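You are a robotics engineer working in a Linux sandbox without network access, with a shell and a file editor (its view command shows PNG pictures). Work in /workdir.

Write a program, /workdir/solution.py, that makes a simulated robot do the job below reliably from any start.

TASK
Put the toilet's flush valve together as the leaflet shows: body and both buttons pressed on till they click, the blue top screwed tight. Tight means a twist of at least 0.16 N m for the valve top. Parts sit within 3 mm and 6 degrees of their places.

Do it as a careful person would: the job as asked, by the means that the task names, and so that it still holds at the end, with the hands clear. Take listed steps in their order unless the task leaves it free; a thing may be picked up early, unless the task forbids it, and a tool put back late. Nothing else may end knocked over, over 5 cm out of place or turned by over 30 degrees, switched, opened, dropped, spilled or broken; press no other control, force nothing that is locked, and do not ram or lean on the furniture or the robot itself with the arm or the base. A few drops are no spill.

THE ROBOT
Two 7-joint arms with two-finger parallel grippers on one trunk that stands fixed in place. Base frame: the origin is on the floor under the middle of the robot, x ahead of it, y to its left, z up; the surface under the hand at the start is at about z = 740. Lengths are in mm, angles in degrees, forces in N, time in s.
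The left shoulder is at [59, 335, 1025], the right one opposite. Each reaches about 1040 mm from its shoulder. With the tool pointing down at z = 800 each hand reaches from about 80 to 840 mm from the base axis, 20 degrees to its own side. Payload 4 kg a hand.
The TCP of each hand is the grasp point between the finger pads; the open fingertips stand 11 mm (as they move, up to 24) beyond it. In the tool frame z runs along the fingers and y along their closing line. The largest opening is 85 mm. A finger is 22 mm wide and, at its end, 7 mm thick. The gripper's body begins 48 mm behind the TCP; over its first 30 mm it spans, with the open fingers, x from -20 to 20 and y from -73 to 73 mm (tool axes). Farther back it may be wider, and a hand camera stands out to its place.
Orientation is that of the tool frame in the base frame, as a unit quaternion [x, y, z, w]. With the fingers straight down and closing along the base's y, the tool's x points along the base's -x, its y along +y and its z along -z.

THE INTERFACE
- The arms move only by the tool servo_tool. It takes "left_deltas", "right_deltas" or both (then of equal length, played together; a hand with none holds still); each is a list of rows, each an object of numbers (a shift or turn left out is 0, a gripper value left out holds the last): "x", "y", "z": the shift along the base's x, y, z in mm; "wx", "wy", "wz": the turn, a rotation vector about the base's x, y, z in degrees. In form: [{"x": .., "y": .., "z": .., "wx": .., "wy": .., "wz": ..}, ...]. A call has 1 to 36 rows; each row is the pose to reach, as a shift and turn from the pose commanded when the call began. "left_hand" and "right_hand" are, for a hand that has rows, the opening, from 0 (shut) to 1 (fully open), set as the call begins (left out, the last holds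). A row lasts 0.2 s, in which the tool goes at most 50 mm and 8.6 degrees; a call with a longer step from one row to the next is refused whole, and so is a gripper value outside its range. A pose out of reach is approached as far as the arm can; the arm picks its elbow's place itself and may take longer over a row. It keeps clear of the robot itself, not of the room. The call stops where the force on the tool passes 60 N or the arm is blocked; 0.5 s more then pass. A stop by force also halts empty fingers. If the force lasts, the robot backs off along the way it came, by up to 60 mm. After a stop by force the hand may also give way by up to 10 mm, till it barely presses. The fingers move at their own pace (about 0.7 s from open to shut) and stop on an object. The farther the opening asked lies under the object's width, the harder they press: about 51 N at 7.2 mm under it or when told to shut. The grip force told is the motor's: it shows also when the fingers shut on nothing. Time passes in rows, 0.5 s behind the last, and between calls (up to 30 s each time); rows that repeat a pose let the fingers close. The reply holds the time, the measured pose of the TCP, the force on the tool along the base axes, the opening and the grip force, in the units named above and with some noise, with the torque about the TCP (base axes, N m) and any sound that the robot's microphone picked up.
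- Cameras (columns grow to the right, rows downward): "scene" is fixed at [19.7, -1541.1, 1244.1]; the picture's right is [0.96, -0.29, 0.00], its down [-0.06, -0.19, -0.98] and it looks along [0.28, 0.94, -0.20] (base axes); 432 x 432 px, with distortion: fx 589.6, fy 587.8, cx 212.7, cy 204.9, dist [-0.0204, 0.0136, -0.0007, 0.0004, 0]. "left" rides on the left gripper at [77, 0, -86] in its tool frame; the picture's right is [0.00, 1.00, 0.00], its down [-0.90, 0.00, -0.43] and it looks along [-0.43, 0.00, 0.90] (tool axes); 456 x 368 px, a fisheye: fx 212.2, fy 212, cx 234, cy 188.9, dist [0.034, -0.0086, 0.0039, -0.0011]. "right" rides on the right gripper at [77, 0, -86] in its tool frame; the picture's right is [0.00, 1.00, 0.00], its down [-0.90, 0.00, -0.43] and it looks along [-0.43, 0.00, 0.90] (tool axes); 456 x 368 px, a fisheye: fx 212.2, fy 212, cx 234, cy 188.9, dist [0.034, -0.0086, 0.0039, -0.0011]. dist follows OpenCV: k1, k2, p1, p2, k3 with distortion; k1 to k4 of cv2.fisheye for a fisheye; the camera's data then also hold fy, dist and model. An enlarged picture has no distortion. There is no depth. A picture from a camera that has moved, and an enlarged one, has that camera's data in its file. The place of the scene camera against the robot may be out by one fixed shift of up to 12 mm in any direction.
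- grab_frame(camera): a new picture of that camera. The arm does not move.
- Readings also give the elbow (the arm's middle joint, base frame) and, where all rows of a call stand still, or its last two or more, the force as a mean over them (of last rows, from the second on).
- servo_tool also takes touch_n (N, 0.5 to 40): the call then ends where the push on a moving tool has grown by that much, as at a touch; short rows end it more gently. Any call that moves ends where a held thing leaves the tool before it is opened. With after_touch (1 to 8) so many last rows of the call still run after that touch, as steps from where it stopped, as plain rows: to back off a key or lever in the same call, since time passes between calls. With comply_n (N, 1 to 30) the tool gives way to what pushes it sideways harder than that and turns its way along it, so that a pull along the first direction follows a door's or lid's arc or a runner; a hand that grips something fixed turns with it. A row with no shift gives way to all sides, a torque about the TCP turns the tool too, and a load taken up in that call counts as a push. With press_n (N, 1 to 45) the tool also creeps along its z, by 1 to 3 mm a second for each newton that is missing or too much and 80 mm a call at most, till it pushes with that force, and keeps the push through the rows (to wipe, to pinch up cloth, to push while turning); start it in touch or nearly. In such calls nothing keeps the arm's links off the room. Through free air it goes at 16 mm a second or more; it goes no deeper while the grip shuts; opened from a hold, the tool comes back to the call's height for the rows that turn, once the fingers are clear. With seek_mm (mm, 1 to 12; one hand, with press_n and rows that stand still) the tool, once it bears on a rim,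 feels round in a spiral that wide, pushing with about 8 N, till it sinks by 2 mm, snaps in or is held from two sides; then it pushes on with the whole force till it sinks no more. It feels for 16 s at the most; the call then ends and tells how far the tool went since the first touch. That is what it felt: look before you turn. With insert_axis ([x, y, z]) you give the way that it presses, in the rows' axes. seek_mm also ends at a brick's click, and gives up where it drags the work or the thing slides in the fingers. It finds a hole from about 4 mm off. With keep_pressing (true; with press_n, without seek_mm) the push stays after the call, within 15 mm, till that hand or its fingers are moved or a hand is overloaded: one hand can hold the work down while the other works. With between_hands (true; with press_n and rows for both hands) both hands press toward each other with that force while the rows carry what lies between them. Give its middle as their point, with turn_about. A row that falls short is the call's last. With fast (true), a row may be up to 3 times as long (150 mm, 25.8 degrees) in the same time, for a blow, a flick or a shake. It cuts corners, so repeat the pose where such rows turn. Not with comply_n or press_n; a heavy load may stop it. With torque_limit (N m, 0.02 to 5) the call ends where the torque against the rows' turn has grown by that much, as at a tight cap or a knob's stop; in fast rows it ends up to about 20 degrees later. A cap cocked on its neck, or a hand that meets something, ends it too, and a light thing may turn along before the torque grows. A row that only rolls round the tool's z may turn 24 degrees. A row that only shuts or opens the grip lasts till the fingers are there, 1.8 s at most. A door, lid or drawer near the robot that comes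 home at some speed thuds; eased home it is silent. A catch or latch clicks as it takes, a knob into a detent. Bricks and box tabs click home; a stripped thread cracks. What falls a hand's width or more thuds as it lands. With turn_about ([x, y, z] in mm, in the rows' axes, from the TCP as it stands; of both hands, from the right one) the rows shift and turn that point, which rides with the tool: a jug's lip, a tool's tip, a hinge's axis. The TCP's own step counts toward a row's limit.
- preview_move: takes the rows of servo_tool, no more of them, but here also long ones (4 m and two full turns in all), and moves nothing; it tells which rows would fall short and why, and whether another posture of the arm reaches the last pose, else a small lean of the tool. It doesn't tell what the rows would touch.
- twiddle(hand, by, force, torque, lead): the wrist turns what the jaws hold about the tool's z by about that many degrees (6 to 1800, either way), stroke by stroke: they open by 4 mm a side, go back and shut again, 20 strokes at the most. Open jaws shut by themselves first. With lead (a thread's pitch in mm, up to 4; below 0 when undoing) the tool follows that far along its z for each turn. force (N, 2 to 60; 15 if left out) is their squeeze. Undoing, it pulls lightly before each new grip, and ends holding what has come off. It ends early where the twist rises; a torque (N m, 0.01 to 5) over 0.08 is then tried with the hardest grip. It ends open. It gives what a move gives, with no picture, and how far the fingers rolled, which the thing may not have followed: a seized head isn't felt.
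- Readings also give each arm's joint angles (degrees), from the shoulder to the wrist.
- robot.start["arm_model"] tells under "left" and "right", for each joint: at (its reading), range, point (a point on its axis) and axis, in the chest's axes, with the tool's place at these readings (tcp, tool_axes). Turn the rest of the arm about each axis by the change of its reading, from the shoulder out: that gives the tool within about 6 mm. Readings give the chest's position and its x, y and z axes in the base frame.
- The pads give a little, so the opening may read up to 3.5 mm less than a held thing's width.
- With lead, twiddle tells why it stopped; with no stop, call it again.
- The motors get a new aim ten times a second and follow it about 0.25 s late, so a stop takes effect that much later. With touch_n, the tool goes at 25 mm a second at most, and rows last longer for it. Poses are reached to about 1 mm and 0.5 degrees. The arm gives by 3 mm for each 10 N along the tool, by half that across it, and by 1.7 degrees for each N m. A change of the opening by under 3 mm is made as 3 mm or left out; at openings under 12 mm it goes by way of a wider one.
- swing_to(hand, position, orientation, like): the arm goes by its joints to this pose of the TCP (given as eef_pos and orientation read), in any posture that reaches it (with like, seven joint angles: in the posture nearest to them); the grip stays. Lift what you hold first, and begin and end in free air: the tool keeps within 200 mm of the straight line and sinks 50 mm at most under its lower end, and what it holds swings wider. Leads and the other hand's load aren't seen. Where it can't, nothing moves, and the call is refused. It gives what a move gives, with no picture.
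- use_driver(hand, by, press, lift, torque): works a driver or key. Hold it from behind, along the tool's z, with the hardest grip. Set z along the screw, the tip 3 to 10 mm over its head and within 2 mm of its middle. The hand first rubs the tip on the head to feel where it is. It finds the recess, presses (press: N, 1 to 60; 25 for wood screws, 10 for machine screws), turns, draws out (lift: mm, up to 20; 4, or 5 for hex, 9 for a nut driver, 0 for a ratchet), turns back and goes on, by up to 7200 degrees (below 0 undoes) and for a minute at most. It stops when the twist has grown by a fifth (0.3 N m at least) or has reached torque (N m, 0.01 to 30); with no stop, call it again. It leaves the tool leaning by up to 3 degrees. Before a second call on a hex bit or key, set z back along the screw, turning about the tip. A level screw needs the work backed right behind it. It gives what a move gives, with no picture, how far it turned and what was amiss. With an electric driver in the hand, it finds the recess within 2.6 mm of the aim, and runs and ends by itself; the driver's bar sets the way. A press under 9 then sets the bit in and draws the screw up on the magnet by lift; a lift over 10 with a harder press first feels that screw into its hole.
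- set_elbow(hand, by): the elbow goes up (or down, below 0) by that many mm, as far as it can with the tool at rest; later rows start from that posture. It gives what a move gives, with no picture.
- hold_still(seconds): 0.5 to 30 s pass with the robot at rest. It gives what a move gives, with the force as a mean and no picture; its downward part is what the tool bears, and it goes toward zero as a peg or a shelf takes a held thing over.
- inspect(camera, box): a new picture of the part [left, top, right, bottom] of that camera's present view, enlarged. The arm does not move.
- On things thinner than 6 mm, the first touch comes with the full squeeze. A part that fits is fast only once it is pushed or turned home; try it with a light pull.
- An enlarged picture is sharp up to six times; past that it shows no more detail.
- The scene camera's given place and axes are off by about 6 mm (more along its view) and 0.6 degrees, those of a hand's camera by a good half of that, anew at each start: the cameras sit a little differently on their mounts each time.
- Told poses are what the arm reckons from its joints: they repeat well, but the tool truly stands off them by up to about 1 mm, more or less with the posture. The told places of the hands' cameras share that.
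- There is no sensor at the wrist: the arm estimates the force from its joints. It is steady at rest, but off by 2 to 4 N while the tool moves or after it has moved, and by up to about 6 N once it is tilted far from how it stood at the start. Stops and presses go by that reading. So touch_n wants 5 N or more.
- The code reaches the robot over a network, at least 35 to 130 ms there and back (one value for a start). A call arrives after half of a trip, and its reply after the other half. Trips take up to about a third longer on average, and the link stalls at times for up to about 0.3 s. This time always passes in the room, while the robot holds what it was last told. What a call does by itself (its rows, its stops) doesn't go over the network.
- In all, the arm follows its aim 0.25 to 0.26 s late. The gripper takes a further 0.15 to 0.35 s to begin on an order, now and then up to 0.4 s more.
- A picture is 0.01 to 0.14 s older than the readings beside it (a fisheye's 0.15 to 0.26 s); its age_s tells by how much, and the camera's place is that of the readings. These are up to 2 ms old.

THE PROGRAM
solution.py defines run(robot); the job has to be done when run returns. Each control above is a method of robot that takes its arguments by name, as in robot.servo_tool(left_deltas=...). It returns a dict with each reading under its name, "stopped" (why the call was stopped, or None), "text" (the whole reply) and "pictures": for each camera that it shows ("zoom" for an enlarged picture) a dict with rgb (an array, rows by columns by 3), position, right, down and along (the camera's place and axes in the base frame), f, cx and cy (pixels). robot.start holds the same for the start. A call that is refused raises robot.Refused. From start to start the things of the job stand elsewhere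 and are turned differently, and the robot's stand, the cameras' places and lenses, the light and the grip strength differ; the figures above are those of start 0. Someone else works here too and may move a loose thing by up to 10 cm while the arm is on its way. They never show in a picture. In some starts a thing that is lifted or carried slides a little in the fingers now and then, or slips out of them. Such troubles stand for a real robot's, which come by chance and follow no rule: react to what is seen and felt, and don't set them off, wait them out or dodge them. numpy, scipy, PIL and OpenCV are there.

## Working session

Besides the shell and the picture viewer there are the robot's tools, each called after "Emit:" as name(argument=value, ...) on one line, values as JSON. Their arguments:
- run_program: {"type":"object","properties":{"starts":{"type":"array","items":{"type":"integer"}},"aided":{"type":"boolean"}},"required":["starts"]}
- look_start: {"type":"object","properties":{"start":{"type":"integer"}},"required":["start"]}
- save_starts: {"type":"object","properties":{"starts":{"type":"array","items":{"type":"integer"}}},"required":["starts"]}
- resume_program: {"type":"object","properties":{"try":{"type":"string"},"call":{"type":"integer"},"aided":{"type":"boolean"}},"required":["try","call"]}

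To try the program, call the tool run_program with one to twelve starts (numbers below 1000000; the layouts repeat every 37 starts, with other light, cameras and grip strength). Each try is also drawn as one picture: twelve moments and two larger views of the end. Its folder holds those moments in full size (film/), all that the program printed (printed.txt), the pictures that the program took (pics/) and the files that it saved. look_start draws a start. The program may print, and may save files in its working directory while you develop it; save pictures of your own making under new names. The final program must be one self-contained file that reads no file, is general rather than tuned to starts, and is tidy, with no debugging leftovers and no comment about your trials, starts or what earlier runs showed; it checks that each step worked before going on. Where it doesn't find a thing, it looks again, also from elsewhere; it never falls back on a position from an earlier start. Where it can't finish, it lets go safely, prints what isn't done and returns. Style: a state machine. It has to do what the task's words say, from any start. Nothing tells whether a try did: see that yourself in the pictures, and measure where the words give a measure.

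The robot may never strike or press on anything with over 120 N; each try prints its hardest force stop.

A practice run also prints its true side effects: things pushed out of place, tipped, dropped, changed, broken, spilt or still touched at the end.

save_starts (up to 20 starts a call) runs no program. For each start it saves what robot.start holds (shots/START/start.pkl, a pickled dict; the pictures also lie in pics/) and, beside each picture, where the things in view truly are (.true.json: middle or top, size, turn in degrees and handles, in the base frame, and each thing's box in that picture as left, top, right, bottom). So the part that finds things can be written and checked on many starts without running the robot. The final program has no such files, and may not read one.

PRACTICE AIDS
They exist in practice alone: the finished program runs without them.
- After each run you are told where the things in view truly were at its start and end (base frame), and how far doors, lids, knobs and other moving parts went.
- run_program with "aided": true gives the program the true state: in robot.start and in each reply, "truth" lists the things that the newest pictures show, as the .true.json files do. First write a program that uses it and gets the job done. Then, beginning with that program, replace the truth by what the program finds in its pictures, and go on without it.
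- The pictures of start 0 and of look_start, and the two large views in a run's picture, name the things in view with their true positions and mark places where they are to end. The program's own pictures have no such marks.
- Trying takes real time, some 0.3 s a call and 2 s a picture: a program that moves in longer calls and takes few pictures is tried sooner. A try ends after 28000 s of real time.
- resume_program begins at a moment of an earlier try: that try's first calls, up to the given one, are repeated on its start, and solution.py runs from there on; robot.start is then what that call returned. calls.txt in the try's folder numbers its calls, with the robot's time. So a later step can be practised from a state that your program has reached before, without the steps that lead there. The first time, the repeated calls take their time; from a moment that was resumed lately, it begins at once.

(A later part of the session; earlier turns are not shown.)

```bash
cd /workdir && cat src/d_vision.py src/b_shapes.py
```

```text
# ------------------------------------------------------------------------------------------------------ vision

BINS = 8


class Camera:
    """A fisheye or, for an enlarged picture, a pinhole camera at a pose: right, down and along."""

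    def __init__(self, shot, pose):
        self.pose, self.eye = pose, pose.point
        self.focal = np.array([shot["f"], shot.get("fy", shot["f"])])
        self.centre = np.array([shot["cx"], shot["cy"]])
        self.fisheye = shot["dist"] if shot.get("model") == "fisheye" else None
        self.extent = np.array(shot["rgb"].shape[1::-1])

    def project(self, points):
        local = self.pose.local(points)
        if self.fisheye is None:
            return local[..., :2] / np.maximum(local[..., 2:], 1e-3) * self.focal + self.centre
        off = np.maximum(np.hypot(local[..., 0], local[..., 1]), 1e-9)
        theta = np.minimum(np.arctan2(off, local[..., 2]), 1.4)
        return local[..., :2] * (theta * self.bending(theta) / off)[..., None] * self.focal + self.centre

    def bending(self, theta):
        return np.polyval([*self.fisheye[::-1], 1], theta ** 2)

    def ray(self, pixels):
        xy = (pixels - self.centre) / self.focal
        ahead = np.ones(xy.shape[:-1] + (1,))
        if self.fisheye is not None:
            bent = theta = np.maximum(length(xy), 1e-9)[..., None]
            for _ in range(4):
                theta = bent / self.bending(theta)
            xy, ahead = xy / bent * np.sin(theta), np.cos(theta)
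        return unit(np.concatenate([xy, ahead], -1) @ self.pose.frame.T)

    def scale(self, point):
        """Pixels for a millimetre at a point."""
        depth = length(point - self.eye) if self.fisheye is not None else self.pose.local(point)[2]
        return self.focal[0] / max(depth, 1)

    def cells(self, points):
        """The row and column at which points fall, kept inside the picture."""
        pixels = np.clip(self.project(points) + 0.5, 0, self.extent - 1).astype(int)
        return pixels[..., 1], pixels[..., 0]


def pose_of(shot):
    return Pose(np.array(shot["position"], float), np.column_stack([shot["right"], shot["down"], shot["along"]]))


class Picture(Camera):
    """A hand camera's picture, with its edges and colour maps. The balls (x, y, z, radius) are the hand."""

    def __init__(self, shot, pose, balls=(), gain=1.0):
        super().__init__(shot, pose)
        self.rgb, self.gain, self.balls = shot["rgb"].astype(np.float32), gain, balls

    @cached_property
    def free(self):
        """How far each pixel sees before it meets the hand; zero outside the lens's circle."""
        rays = self.ray(np.indices(self.extent[::-1] // 4 + 1)[::-1].transpose(1, 2, 0) * 4.0)
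        free = np.where(rays @ self.pose.along > 0.48, 1e4, 0)
        for *centre, radius in self.balls:
            offset = centre - self.eye
            if length(offset) > 1.5 * radius:
                covered = rays @ offset > np.sqrt(offset @ offset - radius ** 2)
                free[covered] = np.minimum(free[covered], length(offset))
        rows, columns = (np.indices(self.extent[::-1]) + 2) // 4
        return free[np.minimum(rows, len(free) - 1), np.minimum(columns, free.shape[1] - 1)]

    def shows(self, points):
        rows, columns = self.cells(points)
        inside = (rows > 1) & (columns > 1) & (rows < self.extent[1] - 2) & (columns < self.extent[0] - 2)
        return inside & (self.free[rows, columns] > length(points - self.eye))

    def trace(self, points, directions):
        """Where curve points fall in the picture, and the normals of the curve there."""
        pixels = self.project(points)
        along = unit(self.project(points + 0.05 * directions) - pixels)
        return pixels, along[:, ::-1] * [1, -1]

    @cached_property
    def edges(self):
        """Edge points to a fraction of a pixel, and their normals."""
        image = cv2.GaussianBlur(self.rgb, (0, 0), 0.8 if self.fisheye is not None else 1.2)
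        gx, gy = cv2.Sobel(image, -1, 1, 0) / 8, cv2.Sobel(image, -1, 0, 1) / 8
        xx, xy, yy = (gx * gx).mean(-1), (gx * gy).mean(-1), (gy * gy).mean(-1)
        strength = np.sqrt((xx + yy + np.hypot(xx - yy, 2 * xy)) / 2)
        slope = np.arctan2(2 * xy, xx - yy) / 2
        nx, ny = np.cos(slope), np.sin(slope)
        y, x = np.indices(strength.shape, np.float32)
        ahead, behind = (cv2.remap(strength, x + s * nx, y + s * ny, cv2.INTER_LINEAR) for s in (1, -1))
        contrast = strength / (image.mean(-1) + 60)
        ridge = (strength > ahead) & (strength >= behind) & (contrast > np.clip(3.5 * np.median(contrast), 0.015, 0.03))
        _, labels, stats, _ = cv2.connectedComponentsWithStats(np.uint8(ridge))
        keep = (labels > 0) & (stats[labels, cv2.CC_STAT_AREA] >= 8)
        normals = np.column_stack([nx[keep], ny[keep]])
        offset = (behind - ahead)[keep] / (2 * (ahead + behind - 2 * strength)[keep])
        return np.column_stack([x[keep], y[keep]]) + offset[:, None] * normals, normals

    @cached_property
    def edge_tree(self):
        return cKDTree(self.edges[0])

    @cached_property
    def edge_gaps(self):
        """For each band of directions, the distance from every pixel to the nearest edge that runs that way."""
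        points, normals = self.edges
        x, y = np.clip(np.rint(points).astype(int), 0, self.extent - 1).T
        gaps = []
        for band in range(BINS):
            alike = abs(normals @ heading(180 * band / BINS)[:2]) > np.cos(0.9 * np.pi / BINS)
            blank = np.ones(self.extent[::-1], np.uint8)
            blank[y[alike], x[alike]] = 0
            gaps.append(cv2.distanceTransform(blank, cv2.DIST_L2, 3))
        return np.array(gaps)

    @cached_property
    def tones(self):
        """The logarithms of red, green and blue, with the camera's colour cast taken out."""
        return np.log(cv2.GaussianBlur(self.rgb, (0, 0), 0.7) * self.gain + 6).transpose(2, 0, 1)

    @cached_property
    def colours(self):
        """For each of the parts' colours, how much every pixel looks like it."""
        r, g, b = self.tones
        red, yellow = r - g, g - b
        grey = ramp(red + yellow, 0.42, 0.25) * ramp(red + yellow, -0.55, -0.35)
        return np.array([ramp(red, 0.35, 0.55) * ramp(yellow, 0.1, 0.3),
                         ramp(yellow, 0.55, 0.8) * ramp(red, 0.55, 0.4),
                         ramp(red + yellow, -0.2, -0.5),
                         grey * ramp(g, np.log(45), np.log(85)),
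                         grey * ramp(g, np.log(150), np.log(95))])

    def agreement(self, sketch, slack, shifts=np.zeros((1, 3))):
        """How well the picture bears out a sketch's edges (within slack pixels) and colours, for each shift."""
        _, normals = self.trace(sketch.points, sketch.directions)
        bands = np.rint(np.arctan2(normals[:, 1], normals[:, 0]) / np.pi * BINS).astype(int) % BINS
        gaps = self.edge_gaps[(bands, *self.cells(sketch.points + shifts[:, None]))]
        paint = self.colours[(sketch.colours, *self.cells(sketch.spots + shifts[:, None]))]
        paint = [paint[:, sketch.colours == colour].mean(-1) for colour in set(sketch.colours)]
        edges = ramp(gaps, 1.5 * slack, 0.5 * slack).sum(-1) / max(len(bands), 30)
        return edges * (0.3 + 0.7 * np.mean(paint or [0.6], axis=0))

    def pair(self, pixels, normals, gate):
        """Matches curve points with the edge points that are nearest to them and to no other curve."""
        points, edge_normals = self.edges
        if min(len(points), len(pixels)) < 8:
            return np.zeros(0, int), np.zeros((0, 2))
        _, nearest = self.edge_tree.query(pixels, min(len(points), int(6 * gate) + 6))
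        offsets = points[nearest] - pixels[:, None]
        cost = np.where(abs((edge_normals[nearest] * normals[:, None]).sum(-1)) > 0.93, length(offsets), np.inf)
        rows = np.flatnonzero(cost.min(1) < gate + 1)
        chosen = nearest[rows, cost[rows].argmin(1)]
        gap = abs(((points[chosen] - pixels[rows]) * normals[rows]).sum(-1))
        _, rivals = cKDTree(pixels).query(points[chosen], 4)
        rival_gap = abs(((points[chosen, None] - pixels[rivals]) * normals[rivals]).sum(-1))
        alike = abs((normals[rivals] * normals[rows, None]).sum(-1)) > 0.93
        keep = ~(alike & (rival_gap < gap[:, None] - 0.7) & (rival_gap < 0.6 * gap[:, None])).any(1)
        return rows[keep], points[chosen[keep]]

    def register(self, sketch, prior, gates):
        """The shift and rotation that lay a sketch on the picture's edges.

        prior(shift, rotation) gives further residuals, in standard deviations; gates are shrinking pixel distances.
        """
        pivot = sketch.points.sum(axis=0) / max(len(sketch.points), 1)

        def motion(values):
            rotation = rotation_of(values[3:])
            return pivot + values[:3] - rotation @ pivot, rotation

        def residuals(values):
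            shift, rotation = motion(values)
            gaps = ((self.project(sketch.points[rows] @ rotation.T + shift) - targets) * normals[rows]).sum(-1)
            return np.concatenate([gaps * weights, prior(shift, rotation)])

        values = np.zeros(6)
        for gate in gates:
            shift, rotation = motion(values)
            pixels, normals = self.trace(sketch.points @ rotation.T + shift, sketch.directions @ rotation.T)
            rows, targets = self.pair(pixels, normals, gate)
            gaps = ((pixels[rows] - targets) * normals[rows]).sum(-1)
            weights = np.clip(1 - (gaps / gate) ** 2, 0, 1) * 30 / gate / np.sqrt(max(len(rows), 50))
            now = residuals(values)
            jacobian = np.column_stack([(residuals(values + step) - now) / 1e-3 for step in 1e-3 * np.eye(6)])
            values = values - np.linalg.solve(jacobian.T @ jacobian + 0.02 * np.eye(6), jacobian.T @ now)
        return motion(values)


@dataclass
class Sketch:
    """What a thing should look like: points on its edges with their directions, and spots with their colours."""
    points: np.ndarray
    directions: np.ndarray
    spots: np.ndarray = field(default_factory=lambda: np.zeros((0, 3)))
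    colours: np.ndarray = field(default_factory=lambda: np.zeros(0, int))


def sketch_of(picture, solid, others=()):
    frame = axes_of(solid.axis, np.cross(solid.axis, picture.eye - solid.foot))
    eye = (picture.eye - solid.foot) @ frame
    points, directions = solid.shape.outline(eye)
    spots, normals, colours = solid.shape.paint
    facing = (normals * unit(eye - spots)).sum(-1) > 0.2
    spots, colours = spots[facing], colours[facing]
    both = solid.foot + np.vstack([points, spots]) @ frame.T
    seen = picture.shows(both)
    for other in (solid, *others):
        seen &= ~other.hides(both, picture.eye)
    on_edge, on_spot = np.split(seen, [len(points)])
    return Sketch(both[:len(points)][on_edge], directions[on_edge] @ frame.T, both[len(points):][on_spot],
                  colours[on_spot])


def refine(picture, solid, prior, others=()):
    """Draws a solid onto the picture's edges and scores it. prior(solid) gives residuals in standard deviations."""
    wide = max(4.0, 0.1 * solid.shape.size * picture.scale(solid.middle))
    for gates in (np.geomspace(wide, 2.5, 6), np.geomspace(2.5, 1.3, 4)):
        solid = solid.moved(*picture.register(sketch_of(picture, solid, others),
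                                              lambda *motion: prior(solid.moved(*motion)), gates))
    score = picture.agreement(sketch_of(picture, solid, others), 1.5)[0]
    return replace(solid, score=score / (1 + (np.square(prior(solid)).sum() / 40) ** 2))


def fit(picture, guesses, reach, prior, others=(), tries=6):
    """The best match among guessed solids, each shifted by up to reach along x, y and z and then refined."""
    ranked = []
    for guess in guesses:
        scale = picture.scale(guess.middle)
        step = max(1.5 / scale, 0.06 * guess.shape.size, reach[0] / 14)
        sight = unit(guess.middle - picture.eye)
        shifts = lattice(reach, [step, step, max(step, 2)])
        shifts[:, :2] += shifts[:, 2:] * sight[:2] / min(sight[2], -0.5)
        sketch = sketch_of(picture, guess, others)
        thin = len(sketch.points) // 120 + 1
        sketch = Sketch(sketch.points[::thin], sketch.directions[::thin], sketch.spots[::3], sketch.colours[::3])
        scores = picture.agreement(sketch, step * scale, shifts) + 1e-6
        ranked += [replace(guess.moved(shifts[best]), score=scores[best])
                   for best in peaks(scores, shifts, max(1, tries // len(guesses)), 1.5 * step)]
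    ranked.sort(key=lambda solid: -solid.score)
    return max((refine(picture, solid, prior, others) for solid in ranked[:tries]), key=lambda solid: solid.score)


def find_pads(picture, tool, opening):
    """How sure it is that a picture shows the finger pads, and how far they seem shifted from where they are."""
    points, directions = pad_outline(opening)
    sketch = Sketch(tool.world(points), directions @ tool.frame.T)
    shifts = lattice([12, 12, 16], [1, 1, 2]) @ picture.pose.frame.T
    scores = picture.agreement(sketch, picture.scale(tool.point), shifts) + 1e-6
    results = []
    for start in shifts[peaks(scores, shifts, 4, 2.5)]:
        shift, _ = picture.register(replace(sketch, points=sketch.points + start),
                                    lambda _, turned: 1e5 * (turned - np.eye(3)).ravel(), np.geomspace(8, 1.5, 8))
        results.append((picture.agreement(sketch, 1.5, (start + shift)[None])[0] / 0.72, start + shift))
    return max(results, key=lambda result: result[0])


# -------------------------------------------------------------------------------------------- board and leaflet

LEAFLET_SLOPE = heading(0) * np.cos(np.radians(62)) + UP * np.sin(np.radians(62))
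LEAFLET_DRAWINGS = [(160, 48, 13, 30), (80, 48, 13, 30), (-20, 70, 22, 52), (-140, 68, 51, 51), (160, 180, 34, 23),
                    (80, 168, 30, 20), (0, 163, 19, 14), (-78, 165, 23, 16), (-157, 190, 15, 40), (134, 128, 12, 9),
                    (160, 96, 13, 10), (80, 225, 17, 10), (-78, 221, 13, 15), (0, 215, 6, 21)]


def board_border():
    """Points on the board's edges and the directions that lead off it."""
    corners = np.array([[1, 1, 0], [-1, 1, 0], [-1, -1, 0], [1, -1, 0]]) * [*BOARD_HALF, 0]
    points, directions = join([segment(a, b, 25) for a, b in zip(corners, np.roll(corners, -1, 0))])
    return points, np.cross(directions, UP)


def drawing_borders():
    """Points round the leaflet's drawings and the directions that lead off them, from the middle of its lower edge."""
    face = np.array([heading(90), LEAFLET_SLOPE])
    rings = [(circle(1, 0, 18 / max(a, b))[0][:, :2], np.array([u, v]), np.array([a, b]))
             for u, v, a, b in LEAFLET_DRAWINGS]
    return join([((middle + ring * half) @ face + 2 * UP, unit(ring / half) @ face) for ring, middle, half in rings])


def find_plate(pictures, border, guess, reach, step):
    """How clearly a border is darker inside than outside, at its best pose near a guess. reach, step: x, y, yaw."""
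    points, outward = border

    def contrast(moves, gap):
        total, count = np.zeros(len(moves)), np.zeros(len(moves))
        for yaw, picture in product(np.unique(moves[:, 2]), pictures):
            these = moves[:, 2] == yaw
            origins, frame = guess.world(moves[these] * LEVEL)[:, None], turn(UP, yaw) @ guess.frame
            inner, outer = (origins + (points + side * outward) @ frame.T for side in (-gap, gap))
            seen = picture.shows(outer) & picture.shows(inner)
            rise = picture.tones[2][picture.cells(outer)] - picture.tones[2][picture.cells(inner)]
            total[these] += (np.clip(rise / 0.3, -1, 1) * seen).sum(-1)
            count[these] += seen.sum(-1)
        return total / (count + 0.25 * len(points))

    moves = lattice(reach, step)
    results = []
    for move in moves[peaks(contrast(moves, 0.8 * step[0]) + 1, moves / step, 6, 2)]:
        for share in (0.5, 0.5, 0.25, 0.25, 0.12):
            near = move + lattice([2, 2, 2], [1, 1, 1]) * step * share
            scores = contrast(near, max(3.5, 1.2 * share * step[0]))
            move = near[scores.argmax()]
        results.append((scores.max(), Pose(guess.world(move * LEVEL), turn(UP, move[2]) @ guess.frame)))
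    return max(results, key=lambda result: result[0])


# ------------------------------------------------------------------------------------------------------- parts

ORANGE, YELLOW, BLUE, WHITE, DARK = range(5)


class Shape:
    """A solid of revolution. A profile lists corners as radius, height and the colour of the face that follows."""

    def __init__(self, name, *profiles):
        self.name = name
        self.corners = np.array([corner[:2] for profile in profiles for corner in profile], float)
        self.faces = [(np.array(a[:2], float), np.array(b[:2], float), a[2] if len(a) > 2 else None)
                      for profile in profiles for a, b in zip(profile, profile[1:] + profile[:1]) if a[0] or b[0]]
        self.radius, self.height = self.corners.max(axis=0)
        self.size = np.hypot(self.radius, self.height / 2)
        walls = {a[0] for a, b, _ in self.faces if a[0] == b[0] and b[1] > a[1]}
        self.cylinders = [(r, self.corners[self.corners[:, 0] > r - 2, 1].max()) for r in sorted(walls)]

    def outline(self, eye):
        """Rims and silhouette lines for an eye in the shape's x-z plane."""
        step = self.size / 14
        curves = [circle(r, h, step) for r, h in self.corners if r > 0]
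        for a, b, _ in self.faces:
            if a[0] == b[0] < eye[0] and b[1] - a[1] > 2:
                x = a[0] ** 2 / eye[0]
                y = np.sqrt(a[0] ** 2 - x ** 2)
                curves += [segment([x, side, a[1]], [x, side, b[1]], step / 2) for side in (y, -y)]
        return join(curves)

    @cached_property
    def paint(self):
        """Points on the coloured faces, with their normals and colours."""
        step, rings = self.size / 5, []
        for a, b, colour in self.faces:
            for (r, h), (dr, dh) in zip(*segment(a, b, step)) if colour is not None else ():
                points = circle(r, h, step)[0]
                rings.append((points, dh * unit(points * LEVEL) - dr * UP, np.full(len(points), colour)))
        return join(rings)

    @cached_property
    def skin(self):
        """Points on the outer rims and walls and the middle of the foot, for checks of clearance."""
        hull = cv2.convexHull(np.float32(np.vstack([self.corners, [[0, 0]]]))).reshape(-1, 2)
        rims = [a for a in hull if a[0] > 0]
        rims += [p for a, b, _ in self.faces if b[1] - a[1] > 15 for p in segment(a, b, 15)[0]]
        return np.vstack([np.zeros(3), *(circle(r, h, 12)[0] for r, h in rims)])


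@dataclass(frozen=True, eq=False)
class Solid:
    """A shape at a place: the middle of its foot and the direction from there to its top."""
    shape: Shape
    foot: np.ndarray
    axis: np.ndarray
    score: float = 0.0

    def at(self, height):
        return self.foot + height * self.axis

    @property
    def middle(self):
        return self.at(self.shape.height / 2)

    @property
    def tilt(self):
        return angle(self.axis, UP)

    @cached_property
    def pose(self):
        return Pose(self.foot, axes_of(self.axis, across(self.axis)))

    @cached_property
    def skin(self):
        return self.pose.world(self.shape.skin)

    def moved(self, shift, rotation=np.eye(3)):
        return replace(self, foot=rotation @ self.foot + shift, axis=rotation @ self.axis)

    def set_on(self, spot):
        """The solid with its middle over a spot and its lowest point at the spot's height."""
        return self.moved(spot - [*self.middle[:2], self.skin[:, 2].min()])

    def distance(self, points):
        """Distance from points to the stack of cylinders that holds the solid; below zero inside."""
        offset = points - self.foot
        h = offset @ self.axis
        r = np.sqrt(np.maximum((offset ** 2).sum(-1) - h ** 2, 0))
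        return np.min([outside(r - radius, np.maximum(h - top, -h)) for radius, top in self.shape.cylinders], axis=0)

    def hides(self, points, eye):
        """Which points have a face of this solid between them and the eye."""
        start, ray = self.pose.local(points), unit(eye - points) @ self.pose.frame
        rise = np.where(abs(ray[:, 2:]) < 1e-4, 1e-4, ray[:, 2:])
        (r, h), (dr, dh) = np.array([(a, b - a) for a, b, _ in self.shape.faces]).transpose(1, 2, 0)
        t, dt = (h - start[:, 2:]) / rise, dh / rise
        x, y = start[:, :1] + t * ray[:, :1], start[:, 1:2] + t * ray[:, 1:2]
        dx, dy = dt * ray[:, :1], dt * ray[:, 1:2]
        a, b, c = dx * dx + dy * dy - dr * dr + 1e-12, x * dx + y * dy - r * dr, x * x + y * y - r * r
        square = b * b - a * c
        share = (-b + np.sqrt(abs(square)) * np.array([1, -1])[:, None, None]) / a
        reach = t + share * dt
        hit = (square >= 0) & (share > -1e-6) & (share < 1 + 1e-6) & (reach > 0.4)
        return (hit & (reach < length(eye - points)[:, None])).any(axis=(0, 2))


def button(name, radius, bore, dot):
    return Shape(name, [(0, 11), (bore, 11, DARK), (bore, 1.2), (bore + 1.2, 0), (radius, 0.2), (radius, 15.8),
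                        (radius - 1.2, 17), (dot, 17.2, BLUE), (0, 17.2)])


def stem(name, radius):
    return Shape(name, [(0, 0), (radius, 0, WHITE), (radius, 9), (radius - 1, 10, WHITE), (0, 10)])


OUTLET = Shape("outlet", [(17, 0), (39.8, 0), (40.3, 1.5, DARK), (40.3, 10.3), (39.5, 12, DARK), (31, 12),
                          (31, 15.5, WHITE), (25.2, 16, WHITE), (25.2, 28.5), (23.7, 30, WHITE), (17, 29.8)],
               [(0, 26), (4, 26, WHITE), (4, 70.5), (2.5, 72), (0, 72)])
WASHER = Shape("washer", [(5.4, 0, ORANGE), (21.9, 0.3, ORANGE), (21.9, 5.7, ORANGE), (5.4, 6), (4.6, 5.2), (4.6, 0.8)])
TUBE = Shape("tube", [(7, 0, DARK), (18, 0.2), (18, 3.6, DARK), (10, 4, DARK), (10, 82.8), (8.8, 84), (7, 84)])
FLOAT = Shape("float", [(12.2, 0, YELLOW), (22, 0.2, YELLOW), (22, 17.3, YELLOW), (22, 33.7, YELLOW), (12.2, 34),
                        (10.7, 32.5), (10.7, 1.5)])
BODY = Shape("body", [(27, 0), (28.8, 0, WHITE), (28.8, 15), (28.8, 33, WHITE), (28.8, 60, BLUE), (28.8, 66, WHITE),
                      (28.8, 96), (24.8, 96, WHITE), (24.8, 107), (23.8, 108), (22, 108), (22, 93), (25.7, 93),
                      (25.7, 1.3)])
TOP = Shape("top", [(0, 16, BLUE), (25.5, 16), (25.5, 1.5), (27, 0), (29.3, 0.2, BLUE), (29.3, 17.6), (28, 18.9, BLUE),
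                    (0, 19)])
LARGE_BUTTON = button("large button", 13, 6.2, 5.8)
SMALL_BUTTON = button("small button", 9, 3.9, 4.0)
LARGE_STEM = stem("large stem", 6)
SMALL_STEM = stem("small stem", 3.65)
PEG = Shape("peg", [(0, 0), (5, 0), (5, 16), (0, 16)])
```

```bash
cd /workdir && cat src/a_base.py src/c_hand.py src/f_scene.py
```

```text
"""Assembles a toilet's flush valve with two arms and their hand cameras.

The parts are solids of revolution. They are found by fitting their profiles to the edges and colours in the
pictures, and moved along paths that are checked against a model of the arms and of everything on the table.
A state machine (Job) takes one part after the other through pick, insert, check and press or tighten.
Lengths are in mm, angles in degrees, forces in N.
"""
from collections import Counter
from dataclasses import dataclass, field, replace
from enum import Enum
from functools import cached_property, lru_cache
from itertools import islice, product

import cv2
import numpy as np
from scipy.spatial import cKDTree
from scipy.spatial.distance import cdist
from scipy.spatial.transform import Rotation

UP = np.array([0.0, 0.0, 1.0])
LEVEL = np.array([1.0, 1.0, 0.0])
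DOWN = np.diag([-1.0, 1.0, -1.0])
TABLE_Z = 740.0
BOARD_Z = 748.0
BOARD_HALF = np.array([145.0, 280.0])


class Setback(Exception):
    """A step did not work."""


# ---------------------------------------------------------------------------------------------------- geometry

def length(v):
    return np.linalg.norm(v, axis=-1)


def unit(v):
    v = np.asarray(v, float)
    return v / np.maximum(length(v)[..., None], 1e-9)


def rotation_of(vector):
    return Rotation.from_rotvec(vector, degrees=True).as_matrix()


def turn(axis, degrees):
    return rotation_of(unit(axis) * degrees)


def turn_between(start, end):
    """The rotation vector that takes one orientation to another."""
    return Rotation.from_matrix(end @ start.T).as_rotvec(degrees=True)


def angle(a, b):
    return np.degrees(np.arccos(np.clip(unit(a) @ unit(b), -1, 1)))


def heading(degrees):
    return np.array([np.cos(np.radians(degrees)), np.sin(np.radians(degrees)), 0.0])


def across(axis):
    """A unit vector square to the axis; level unless the axis is upright."""
    side = np.cross(UP, axis)
    return unit(side if length(side) > 1e-3 else np.cross([1.0, 0.0, 0.0], axis))


def axes_of(z, y):
    """The frame with this z axis whose y axis lies nearest to y."""
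    x = unit(np.cross(y, z))
    return np.column_stack([x, np.cross(z, x), z])


def ramp(x, low, high):
    return np.clip((x - low) / (high - low), 0, 1)


def outside(*gaps):
    """The distance to a box, from how far a point lies beyond each pair of its faces; below zero inside."""
    gaps = np.array(gaps)
    return np.sqrt((np.maximum(gaps, 0) ** 2).sum(0)) + np.minimum(gaps.max(0), 0)


def segment(a, b, step):
    """Points spread evenly between two points, and the direction at each."""
    a, b = np.asarray(a, float), np.asarray(b, float)
    count = max(1, round(length(b - a) / step))
    return a + (np.arange(count)[:, None] + 0.5) / count * (b - a), np.tile(unit(b - a), (count, 1))


def circle(radius, height, step):
    """Points spread evenly round a circle about the z axis, and the direction at each."""
    angles = np.linspace(0, 2 * np.pi, max(12, round(2 * np.pi * radius / step)), endpoint=False)
    c, s, zero = np.cos(angles), np.sin(angles), np.zeros_like(angles)
    return np.column_stack([radius * c, radius * s, zero + height]), np.column_stack([-s, c, zero])


def join(curves):
    return tuple(np.concatenate(column) for column in zip(*curves))


def lattice(reaches, steps):
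    """A grid about zero."""
    ticks = [np.arange(-(reach // step), reach // step + 1) * step for reach, step in zip(reaches, steps)]
    return np.stack(np.meshgrid(*ticks, indexing="ij"), -1).reshape(-1, len(ticks)).astype(float)


def peaks(scores, places, count, apart):
    """The indices of the best positive scores whose places lie apart."""
    scores, found = scores.copy(), []
    while len(found) < count and scores.max() > 0:
        found.append(scores.argmax())
        scores[length(places - places[found[-1]]) < apart] = 0
    return found


@dataclass(frozen=True, eq=False)
class Pose:
    """A point and three axes, the columns of frame."""
    point: np.ndarray
    frame: np.ndarray

    @property
    def along(self):
        return self.frame[:, 2]

    def world(self, points):
        return self.point + np.asarray(points) @ self.frame.T

    def local(self, points):
        return (points - self.point) @ self.frame

    def place(self, solid):
        """A solid that is given in these axes, in the base frame."""
        return solid.moved(self.point, self.frame)

    def take(self, solid):
        """A solid that is given in the base frame, in these axes."""
        return solid.moved(-self.point @ self.frame, self.frame.T)

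    def shifted(self, shift):
        return Pose(self.point + shift, self.frame)

    def backed(self, distance):
        return self.shifted(-distance * self.along)

    def gap(self, other):
        """How far apart two poses are, a degree counting as two millimetres."""
        return length(other.point - self.point) + 2 * length(turn_between(self.frame, other.frame))

    def line(self, end, long_way=False):
        """Poses one row apart up to the end; the turn about the vertical may go the long way round."""
        _, _, z, w = Rotation.from_matrix(end.frame @ self.frame.T).as_quat()
        twist = (np.degrees(2 * np.arctan2(z, w)) + 180) % 360 - 180
        twist -= np.copysign(360, twist) * long_way
        lean, shift = turn_between(self.frame, turn(UP, -twist) @ end.frame), end.point - self.point
        count = int(max(length(shift) / 42, np.hypot(twist, length(lean)) / 8)) + 1
        return [Pose(self.point + share * shift, turn(UP, share * twist) @ rotation_of(share * lean) @ self.frame)
                for share in np.arange(1, count + 1) / count]


# -------------------------------------------------------------------------------------------------------- hand

CAMERA_AT = np.array([77.0, 0.0, -86.0])
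CAMERA_ALONG = np.array([-0.43, 0.0, 0.9])
FULL_OPENING = 85.0
LINK = 57.15


def link_angle(opening):
    return np.arcsin((opening / 2 - 5.3) / LINK)


def tip_reach(opening):
    """How far the fingertips stand beyond the TCP."""
    return LINK * np.cos(link_angle(opening)) - 32.6


@lru_cache(maxsize=None)
def hand_balls(opening):
    """The hand in its tool frame, as balls: x, y, z, radius and the room that each is to keep."""
    half, tip = opening / 2, tip_reach(opening)
    swing = link_angle(FULL_OPENING) - link_angle(opening) - 0.12
    inner_joint, outer_joint = np.array([half + 7.4, tip - 44.3]), np.array([half + 25.3, tip - 50.8])
    knuckle = np.array([30.6, -83.5]) + 31.7 * np.array([np.cos(swing), np.sin(swing)])
    finger = [(x, half + 3.5, z, 3.5, 0) for x in (-7.5, 0, 7.5) for z in tip - np.linspace(3.5, 34, 6)]
    finger += [(0, half + 7.5, tip - back, 7, 0) for back in (14, 24, 34)]
    finger += [(x, *p, 7.5, 1) for x in (-12, 0, 12) for p in np.linspace(inner_joint, [12.7, -77], 5)]
    finger += [(x, *p, 8.5, 1) for x in (-6, 6) for p in np.linspace(outer_joint, knuckle, 4)]
    finger += [(0, *(inner_joint + outer_joint) / 2 + [0, 4], 10, 1)]
    finger += [(x, 20, -88, 21, 2) for x in (-17, 17)] + [(62, 24, -165, 25, 6)]
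    palm = [(0, 0, z, 45, 4) for z in (-120, -160, -200)] + [(-40, 0, z, 22, 4) for z in (-100, -115)]
    palm += [(72, 0, -98, 28, 4), (50, 0, -125, 25, 4)]
    return np.array(finger + [(x, -y, *rest) for x, y, *rest in finger] + palm)


def pad_outline(opening):
    """The edges of the finger pads that the hand's camera sees, in the tool frame."""
    tip = tip_reach(opening) + 0.7
    corner = np.array([6.1, 0, tip - 4.7]) + 4.7 * unit([86 + tip, 0, 66])
    lines = [([-10.85, 0, tip - 36], [-10.85, 0, tip - 5]), ([6, 0, tip], [-6, 0, tip]), (corner, corner + [0, 6, 0]),
             ([10.85, 1.6, tip - 36], [10.85, 1.6, tip - 5]), ([10.85, 6.65, tip - 36], [10.85, 6.65, tip - 5]),
             ([10.85, 2, tip - 37.3], [10.85, 6.5, tip - 37.3])]
    inner = [0, opening / 2 - 0.07, 0]
    return join([segment(a * [1, side, 1], b * [1, side, 1], length(a - b) / 12)
                 for a, b in np.array(lines) + inner for side in (1, -1)])


# ---------------------------------------------------------------------------------------------------- planning

TRAVEL_ROOM = 12.0
LINK_RADIUS = 62.0
RELEASE = 12.0
WORKING_REACH = 660.0
PEG_AT = (-70, 120, 0)


def cheapest(options, count):
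    """The choices with the lowest finite costs, from pairs of cost and choice."""
    return [choice for cost, choice in sorted(options, key=lambda option: option[0])[:count] if cost < np.inf]


@dataclass(frozen=True)
class Grip:
    """A way to hold a solid.

    The fingers come with an opening, cross its axis at a height, pass it by depth and shut to its width.
    The tool leans away from the axis, with the camera toward the solid's top if lean is above zero.
    """
    width: float
    opening: float
    height: float
    depth: float
    lean: float = 0.0
    cost: float = 0.0

    def pose(self, solid, side):
        """The tool's pose with the fingers closing as nearly as possible along side."""
        x, side, axis = axes_of(solid.axis, side).T
        along = -np.cos(np.radians(self.lean)) * axis - np.sin(np.radians(self.lean)) * x
        return Pose(solid.at(self.height) + (self.depth - tip_reach(self.width)) * along, axes_of(along, side))


@dataclass(frozen=True, eq=False)
class Goal:
    """A spot for a load, which is lowered from entry above it, onto a target or tilted by up to slack."""
    spot: np.ndarray
    entry: float
    target: Solid = None
    slack: float = 0.0
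    cost: float = 0.0

    def pose(self, held, side):
        """The tool's pose that sets the load there, with the fingers closing along side."""
        upward = turn(np.cross(held.axis, -UP), min(self.slack, angle(held.axis, -UP))) @ held.axis
        frame = axes_of(UP, side) @ axes_of(upward, heading(90)).T
        turned = held.moved(np.zeros(3), frame)
        return Pose(turned.set_on(self.spot).foot - turned.foot, frame)

    def over(self, pose):
        return pose.shifted(self.entry * UP)

    def lookouts(self, stance, pose):
        """Poses at the height of entry from which the camera sees the target well, the best first."""
        if self.target is None:
            return [self.over(pose)]
        poses = [self.over(pose).shifted(shift) for shift in lattice([160, 160, 0], [32, 32, 1])]
        return cheapest([(length((lookout.point - pose.point) * LEVEL) / 400
                          - stance.sees(lookout.local(self.target.skin)).mean(), lookout) for lookout in poses], 3)


def standoff(pose, *solids):
    """The pose backed off so far that the camera sees the whole of each solid past the fingertips."""
    return pose.backed(max(30, *(52 - pose.local(solid.skin)[:, 2].min() for solid in solids)))


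class Scene:
    """What stands on the table, and the ways that the arms can take among it."""

    def __init__(self, shoulders, board, leaflet):
        self.shoulders, self.board, self.leaflet = shoulders, board, leaflet
        self.things = {PEG: Solid(PEG, board.world(PEG_AT), UP)}

    def off_board(self, points):
        """How far points lie beyond the board's edges; below zero on it."""
        return outside(*np.moveaxis(abs(self.board.local(points)[..., :2]) - BOARD_HALF, -1, 0))

    def off_leaflet(self, points):
        x, y, z = np.moveaxis(self.leaflet.local(points), -1, 0)
        return outside(np.maximum(z * LEAFLET_SLOPE[0] - x * LEAFLET_SLOPE[2] - 4, np.maximum(z - 272, x - 205)),
                       abs(y) - 218)

    def neighbours(self, shape, point):
        return [solid for key, solid in self.things.items() if key is not shape and length(solid.middle - point) < 160]

    def ground(self, shape, spot):
        """The heights between which a shape rests at a spot, and whether something may prop it up there."""
        if shape is WASHER and length((spot - self.things[PEG].foot) * LEVEL) < 25:
            return BOARD_Z + 8, BOARD_Z + 8, False
        off, size = self.off_board(spot), shape.size + 8
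        propped = abs(off) < size or self.off_leaflet(spot) < size
        return BOARD_Z if off < -size else TABLE_Z, BOARD_Z if off < size else TABLE_Z, propped

    def handy(self, spots):
        """Whether the valve can be built at spots: well on the board, and within one arm's reach up to its top."""
        reach = np.min([length((spots - shoulder) * LEVEL) for shoulder in self.shoulders], axis=0)
        return (reach < WORKING_REACH) & (self.off_board(spots) < -35)

    def free_spots(self, shape, near, pull):
        """Clear and handy spots for a shape, as cost and spot. Each pull of distance from near costs one more."""
        spots = self.board.world(lattice([110, 240, 0], [10, 10, 1]))
        others = [solid.distance(spots + 8 * UP) for key, solid in self.things.items() if key is not shape]
        gaps = np.min([self.off_leaflet(spots), *others], axis=0) - shape.size
        far = np.max([length((spots - shoulder) * LEVEL) for shoulder in self.shoulders], axis=0)
        costs = (length((spots - near) * LEVEL) / pull + 2 * ramp(gaps, 90, 20) + 3 * ramp(far, 630, 760)
                 + 1.5 * ramp(self.off_board(spots), -80, -30))
        return [(costs[best], spots[best]) for best in peaks((gaps > 20) * self.handy(spots) / (1 + costs), spots, 6, 55)]

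    def distance(self, points, without=()):
        """From points to the nearest thing. Whatever lies beyond the table, ahead or left, is taken to be tall."""
        x, y, _ = np.moveaxis(self.board.local(points), -1, 0)
        z = points[..., 2]
        trunk = outside(length(points[..., :2]) - 110, z - 1100)
        beyond = outside(np.minimum(400 - x, 500 - y), z - 950)
        board = outside(self.off_board(points) - 3, z - BOARD_Z)
        low, high = points.reshape(-1, 3).min(0), points.reshape(-1, 3).max(0)
        near = [solid.distance(points) for key, solid in self.things.items() if key not in without
                and length(solid.middle - np.clip(solid.middle, low, high)) < solid.shape.size + 90]
        return np.min([z - TABLE_Z, board, trunk, beyond, self.off_leaflet(points), *near], axis=0)

    def room(self, stance, poses, without=()):
        """The clearance of the hand and its load at each of the poses."""
        balls = stance.balls()
        points = np.array([pose.world(balls[:, :3]) for pose in poses])
        return (self.distance(points, without) - balls[:, 3]).min(-1)

    @staticmethod
    def room_between_arms(stance, path, links):
        other = stance.other
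        hand, other_hand = stance.balls(), other.balls()
        mine = [(np.concatenate([pose.world(hand[:, :3]) for pose in path]), np.tile(hand[:, 3], len(path))),
                (links, LINK_RADIUS)]
        theirs = [(other.pose.world(other_hand[:, :3]), other_hand[:, 3]),
                  (other.arm.chain.links(other.joints), LINK_RADIUS - 10)]
        return min(((cdist(a, b) - b_radii).min(1) - a_radii).min() for a, a_radii in mine for b, b_radii in theirs)

    def follow(self, stance, path, room=None):
        """The stance after a path, or None if the arm can't take it. With room, the hand has to keep so much."""
        if room is not None:
            balls = stance.balls()
            points = np.array([pose.world(balls[:, :3]) for pose in [stance.pose, *path]])
            gaps = self.distance(np.linspace(points[1:], points[:-1], 3, endpoint=False)) - balls[:, 3]
            if gaps.min() < min(room, self.room(stance, [stance.pose])[0] - 0.5):
                return None
        course = stance.arm.chain.follow(stance.joints, path)
        if course is None:
            return None
        links = np.concatenate([stance.arm.chain.links(joints) for joints in course[:0:-2]])
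        if self.distance(links).min() < LINK_RADIUS or self.room_between_arms(stance, path[::-2], links) < 2:
            return None
        return replace(stance, pose=path[-1], joints=course[-1])

    def route(self, stance, goal):
        """The lowest free path to a pose, up, over and down as needed, and the stance after it; or None."""
        start, chain = stance.pose, stance.arm.chain
        room = min(TRAVEL_ROOM, self.room(stance, [goal])[0] - 0.5)
        if room < TRAVEL_ROOM / 2:
            return None
        low, high = sorted([start.point[2], goal.point[2]])
        if stance.held is None and length((goal.point - start.point) * LEVEL) > 60:
            low = max(low, 875)
        heights = np.unique([low, low + 60, *np.maximum(high + np.array([0, 30, 65, 110, 170]), low)])
        for long_way, height in product((False, True), heights):
            first, last = (chain.within_reach(end.shifted((height - end.point[2]) * UP))
                           if height > end.point[2] + 1 else end for end in (start, goal))
            path = first.line(last, long_way)
            path = (start.line(first) + [first]) * (first is not start) + path
            path += ([last] + last.line(goal)) * (last is not goal)
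            if end := self.follow(stance, path, room):
                return path, end
        return None

    def vantage(self, stance, target, distance):
        """A path to a pose from which the camera looks down at a target, or None."""
        chain, options = stance.arm.chain, []
        for yaw in range(0, 360, 15):
            frame = turn(UP, yaw) @ DOWN
            eye = target + distance * unit(UP + 0.2 * frame[:, 0])
            pose = chain.within_reach(Pose(eye - frame @ CAMERA_AT, frame))
            x, y, z = pose.local(target) - CAMERA_AT
            cost = 6 * abs(x / z + 0.2) + 2 * abs(y / z) + chain.strain(pose) + stance.pose.gap(pose) / 400
            options.append((cost, pose))
        return next((way[0] for pose in cheapest(options, 10) if (way := self.route(stance, pose))), None)

    def grip_room(self, stance, shape, grip, poses):
        """The clearance of the open hand at each pose, and of the shut hand from all but the thing it takes."""
        return np.minimum(self.room(replace(stance, opening=grip.opening), poses),
                          self.room(replace(stance, opening=grip.width), poses, [shape]))

    def grasps(self, stance, shape, grips):
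        """The best grip on a thing for each orientation of the tool, as cost, grip and pose."""
        solid, chain, best = self.things[shape], stance.arm.chain, {}
        sides = solid.pose.world([heading(90 + spin) for spin in range(0, 360, 15)]) - solid.foot
        for grip in grips:
            options = [(spin, grip.pose(solid, side)) for spin, side in enumerate(sides) if abs(side[2]) < 0.6]
            options = [(spin, pose) for spin, pose in options if pose.along[2] < 0]
            rooms = self.grip_room(stance, shape, grip, [pose for _, pose in options]) if options else []
            for (spin, pose), room in zip(options, rooms):
                cost = grip.cost + (angle(pose.along, -UP) / 45) ** 2 + 2 * abs(pose.frame[2, 1]) + ramp(room, 5, 0)
                if room > 0.8 and cost < best.get((grip.lean, spin), [np.inf])[0]:
                    best[grip.lean, spin] = cost, grip, pose
        return [(cost + chain.strain(standoff(pose, solid)) + chain.strain(pose) + stance.pose.gap(pose) / 600,
                 grip, pose) for cost, grip, pose in best.values()]

    def lift(self, stance):
        """The stance straight above, in which a load that has just been gripped is free; or None."""
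        for rise in (24, 40, 60, 100, 130):
            pose = stance.pose.shifted(rise * UP)
            if self.room(stance, [pose])[0] > TRAVEL_ROOM + 2:
                return self.follow(stance, stance.pose.line(pose))
        return None

    def release_room(self, stance, poses):
        """The clearance of the hand at each pose, both shut on its load and opened to let it go."""
        return np.min([self.room(replace(stance, opening=stance.opening + more, held=None), poses)
                       for more in (0, RELEASE)], axis=0)

    def delivery(self, stance, goals):
        """A path to a lookout for the easiest of the goals, and that goal; or None."""
        chain = stance.arm.chain
        choices = [(goal, goal.pose(stance.held, heading(yaw))) for goal, yaw in product(goals, range(0, 360, 15))]
        rooms = self.release_room(stance, [pose for _, pose in choices]) if choices else []
        options = [(goal.cost + chain.strain(goal.over(pose)) + chain.strain(pose) + stance.pose.gap(pose) / 400
                    + 2 * ramp(room, 4, 0), (goal, pose)) for (goal, pose), room in zip(choices, rooms) if room > 0.2]
        for goal, pose in cheapest(options, 6):
            for lookout in goal.lookouts(stance, pose):
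                way = chain.strain(lookout) < np.inf and self.route(stance, lookout)
                above = way and self.follow(way[1], lookout.line(goal.over(pose)), TRAVEL_ROOM / 2)
                if above and self.follow(above, above.pose.line(pose) + pose.line(standoff(pose, pose.place(stance.held)))):
                    return way[0], goal
        return None
```

```bash
cd /workdir && cat dev_log.py show.py build.sh; sed -n '60,120p' runs/016_start0/log.txt | cut -c1-200; ls runs/016_start0 | head; ls runs/016_start0/film
```

```text
def run(robot):
    import pickle, time, traceback, os
    G=globals(); log=open('log.txt','w'); T={}; clock=[0.0]; recs=[]
    NAMES={'outlet':'valve outlet','washer':'outlet washer','tube':'lift tube','float':'ring float','body':'valve body','top':'valve top','large button':'large flush button','small button':'small flush button'}
    def say(*a): print(*a,file=log,flush=True)
    def r1(v,n=1): return str(np.round(v,n).tolist()).replace(' ','')
    class Proxy:
        start=robot.start; Refused=robot.Refused
        def __getattr__(s,name):
            def call(**k):
                r=getattr(robot,name)(**k)
                for t in r.get('truth') or []: T[t['name']]=t
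                clock[0]=r.get('time_s',clock[0])
                extra=[l[:110] for l in r['text'].splitlines() if l.startswith(('heard','fingers rolled','strokes','stopped:'))]
                if name=='preview_move' and 'fall short' in r['text']: extra=[r['text'][:300]]
                h='left' if 'left_deltas' in k or k.get('hand')=='left' else 'right'
                if r.get('stopped') or extra or name=='swing_to' or h+'_hand' in k and r[h+'_grasp_force']>2:
                    say(f'    {name} {h[0]}',str(r.get('stopped') or '')[24:75],*extra,*( [r1(r[h+'_eef_pos']),'F',r1(r[h+'_wrist_force'],0),'op',r[h+'_opening'],r[h+'_grasp_force']] if h+'_eef_pos' in r else []))
                return r
            return call
    def wrap(name):
        f=G[name]
        def g(*a,**k):
            t0=time.process_time(); res=f(*a,**k)
            for s in (res if isinstance(res,tuple) else [res]):
                if name=='find_load': s=a[0].pose.place(s)
                t=T.get(NAMES.get(s.shape.name)); e=''
                if t: e='err '+r1(s.middle+(5*s.axis if s.shape is TOP else 0)-np.array(t['centre']))+f" tilt {s.tilt:.1f}/{t['tilt']}"
                say(f'  #{len(recs)} {name[5:]} {s.shape.name} {s.score:.2f} {r1(s.middle,0)} {e}')
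                p=pics[-1]; recs.append(dict(shot=p[0],pose=(p[1].pose.point,p[1].pose.frame),balls=p[1].balls,gain=p[1].gain,solid=(s.shape.name,s.foot,s.axis,s.score),truth=t,
                    things=[(o.shape.name,o.foot,o.axis) for o in job.things.values()]+[(o.shape.name,o.foot,o.axis) for o in [a_.pose.place(a_.held) for a_ in job.arms if a_.held is not None]],fn=name))
            return res
        G[name]=g
    pics=[]; opic=Arm.picture
    def picture(self,shot):
        p=opic(self,shot); pics[:]=[(shot,p)]; return p
    Arm.picture=picture
    for n in ('find_loose','find_upright','find_load'): wrap(n)
    job=Job(Proxy())
    for st in State:
        def make(f,st):
            def g():
                say(f'{st.name} {job.part.shape.name if job.todo else ""} t={clock[0]:.0f} cpu={time.process_time():.0f}',
                    f'{job.plan.arm.name} lean {job.plan.grip.lean} h {job.plan.grip.height} d {job.plan.grip.depth}' if st is State.PICK else '')
                try: return f()
                except (Setback,robot.Refused) as e: say('  !!',e); raise
                finally:
                    if st is State.SURVEY and job.scene: say('  mounts',[(round(a.mount_score,2),r1(a.mount_error),r1(a.gain,2)) for a in job.arms],'board',r1(job.scene.board.point),'leaf',r1(job.scene.leaflet.point,0),T.get('flush valve board',{}).get('centre'))
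            return g
        setattr(job,st.name.lower(),make(getattr(job,st.name.lower()),st))
    try: job.run()
    except Exception:
        say(traceback.format_exc()); print(traceback.format_exc().splitlines()[-1])
    say('end t',clock[0])
    pickle.dump(recs,open('recs.pkl','wb'))
"""show.py run-prefix id id ... : overlays of logged fits"""
import sys,glob
from vis import *
ALL={s.name:s for s in (OUTLET,WASHER,TUBE,FLOAT,BODY,TOP,LARGE_BUTTON,SMALL_BUTTON,LARGE_STEM,SMALL_STEM,PEG)}
def recs(run): return pickle.load(open(sorted(glob.glob(f'runs/{run}*/recs.pkl'))[-1],'rb'))
def unpack(r):
    p=Picture(r['shot'],Pose(*r['pose']),r['balls'],r['gain']); n,f,a,sc=r['solid']
    return p,Solid(ALL[n],f,a,sc),[Solid(ALL[m],f,a) for m,f,a in r['things'] if m!=n]
if __name__=='__main__':
    ims=[]
    for a in sys.argv[1:]:
        if '_' in a: R=recs(a); continue
        p,s,o=unpack(R[int(a)]); ims.append(overlay(p,[s],o,k=1,text=f'#{a} {s.shape.name} {s.score:.2f}',edges=False))
    sheet(ims,min(4,len(ims)))
#!/bin/bash
# build.sh [dev file appended]
cd /workdir; cat src/[a-z]_*.py $1 > solution.py; python3 -c "import ast;ast.parse(open('solution.py').read())"
  #29 load washer 0.78 [399.0,-107.0,788.0] err [0.6,0.5,-0.5] tilt 48.4/47
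    servo_tool r  hand): the force on the tool changed by as much as [400.0,-112.6,778.3] F [0.0,-1.0,-0.0] op 43.2 17.1
  #30 loose washer 0.83 [400.0,-111.0,751.0] err [0.1,0.2,-0.3] tilt 0.2/0
CHOOSE washer t=114 cpu=24 
PICK washer t=114 cpu=24 right lean 0 h 5 d 3.5
  #31 loose washer 0.87 [400.0,-111.0,751.0] err [0.3,0.4,0.0] tilt 0.4/0
    servo_tool r  [400.3,-110.6,771.7] F [1.0,0.0,1.0] op 42.8 14.7
INSERT washer t=126 cpu=25 
  #32 upright outlet 0.72 [441.0,34.0,784.0] err [0.3,1.1,-0.1] tilt 0.4/0
  #33 load washer 0.68 [441.0,33.0,834.0] err [-0.3,-0.6,-2.9] tilt 1.4/0
    servo_tool r  hand): the force on the tool changed by as much as [442.2,35.2,841.5] F [0.0,1.0,-1.0] op 42.8 14.1
    servo_tool r hand): the force on the tool changed by as much as  [441.9,34.7,836.6] F [-0.0,2.0,2.0] op 43.9 19.3
  !! it did not come to rest at its place
RECOVER washer t=137 cpu=25 
INSERT washer t=139 cpu=25 
  #34 upright outlet 0.73 [441.0,34.0,784.0] err [0.1,1.3,-0.2] tilt 0.4/0
  #35 load washer 0.70 [441.0,35.0,841.0] err [0.3,0.8,-0.3] tilt 25.1/25
    servo_tool r  hand): the force on the tool changed by as much as [435.5,27.6,801.8] F [-2.0,-0.0,2.0] op 43.9 19.2
CHECK washer t=151 cpu=26 
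  #36 upright outlet 0.79 [441.0,34.0,784.0] err [0.1,0.4,0.2] tilt 0.2/0
  #37 upright washer 0.82 [441.0,34.0,782.0] err [0.5,0.8,0.5] tilt 5.1/0
CHOOSE tube t=151 cpu=26 
PICK tube t=151 cpu=27 right lean 0 h 66 d 14
  #38 loose tube 0.78 [554.0,61.0,789.0] err [-0.5,0.7,-1.1] tilt 0.3/0
    servo_tool r  [553.7,60.8,823.3] F [-0.0,1.0,-0.0] op 19.6 50.9
INSERT tube t=164 cpu=27 
  #39 upright outlet 0.74 [441.0,35.0,784.0] err [0.2,0.9,0.2] tilt 0.4/0
  #40 load tube 0.59 [441.0,34.0,876.0] err [0.0,0.2,-1.0] tilt 0.3/0
    servo_tool r  hand): the force on the tool changed by as much as [441.4,35.8,859.2] F [-0.0,1.0,1.0] op 19.6 51.0
CHECK tube t=176 cpu=28 
  #41 upright outlet 0.72 [441.0,35.0,784.0] err [0.4,0.4,0.2] tilt 0.5/0
  #42 upright tube 0.79 [441.0,35.0,825.0] err [-0.7,0.4,-1.5] tilt 0.2/0
CHOOSE float t=176 cpu=28 
PICK float t=176 cpu=28 left lean 0 h 24 d 12
  #43 loose float 0.91 [398.0,268.0,765.0] err [0.3,0.4,-0.4] tilt 0.5/0
    servo_tool l  [398.1,268.5,782.2] F [0.0,-1.0,0.0] op 43.9 18.8
INSERT float t=192 cpu=29 
  #44 upright tube 0.69 [443.0,36.0,825.0] err [0.6,0.9,-0.7] tilt 0.6/0
  #45 load float 0.69 [443.0,35.0,898.0] err [-0.2,0.3,-0.7] tilt 1.1/1
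    servo_tool l hand): the force on the tool changed by as much as  [443.3,36.3,822.2] F [-0.0,-1.0,1.0] op 43.6 19.4
CHECK float t=208 cpu=29 
  #46 upright tube 0.26 [442.0,36.0,827.0] err [0.4,1.4,0.9] tilt 0.7/0
  #47 upright tube 0.19 [374.0,142.0,826.0] err [-67.8,106.9,0.0] tilt 0.4/0
  !! the valve is not in sight
RECOVER float t=208 cpu=29 
CHECK float t=210 cpu=29 
  #48 upright tube 0.64 [443.0,36.0,826.0] err [1.3,0.8,-0.4] tilt 0.5/0
  #49 upright float 0.79 [444.0,37.0,804.0] err [1.1,0.5,-0.9] tilt 0.3/0
CHOOSE body t=212 cpu=30 
PICK body t=212 cpu=30 left lean 60 h 82 d 14
  #50 loose body 0.72 [483.0,185.0,777.0] err [-0.3,1.1,0.2] tilt 90.0/90
    servo_tool l  [501.7,160.5,782.0] F [-1.0,0.0,-0.0] op 57.1 49.5
INSERT body t=227 cpu=31 
  #51 upright outlet 0.33 [442.0,35.0,784.0] err [0.0,0.3,0.2] tilt 0.9/0
  #52 load body 0.42 [442.0,32.0,935.0] err [1.1,-2.6,-0.9] tilt 0.6/0
    servo_tool l and): the force on the tool changed by as much as w [441.9,42.3,850.0] F [2.0,-4.0,1.0] op 57.1 49.8
CHECK body t=248 cpu=31 
  #53 upright outlet 0.44 [442.0,37.0,784.0] err [0.6,0.3,0.4] tilt 0.5/0
  #54 upright body 0.72 [441.0,36.0,820.0] err [0.3,-1.0,0.7] tilt 0.3/0
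PRESS body t=248 cpu=32 
  #55 upright body 0.21 [439.0,37.0,820.0] err [-1.7,-0.5,0.6] tilt 1.0/0
calls.txt
film
film.png
log.txt
pics
printed.txt
recs.pkl
solution.py
00_0s.png
01_23s.png
02_46s.png
03_68s.png
04_90s.png
05_117s.png
06_158s.png
07_197s.png
08_257s.png
09_319s.png
10_397s.png
11_483s.png
```

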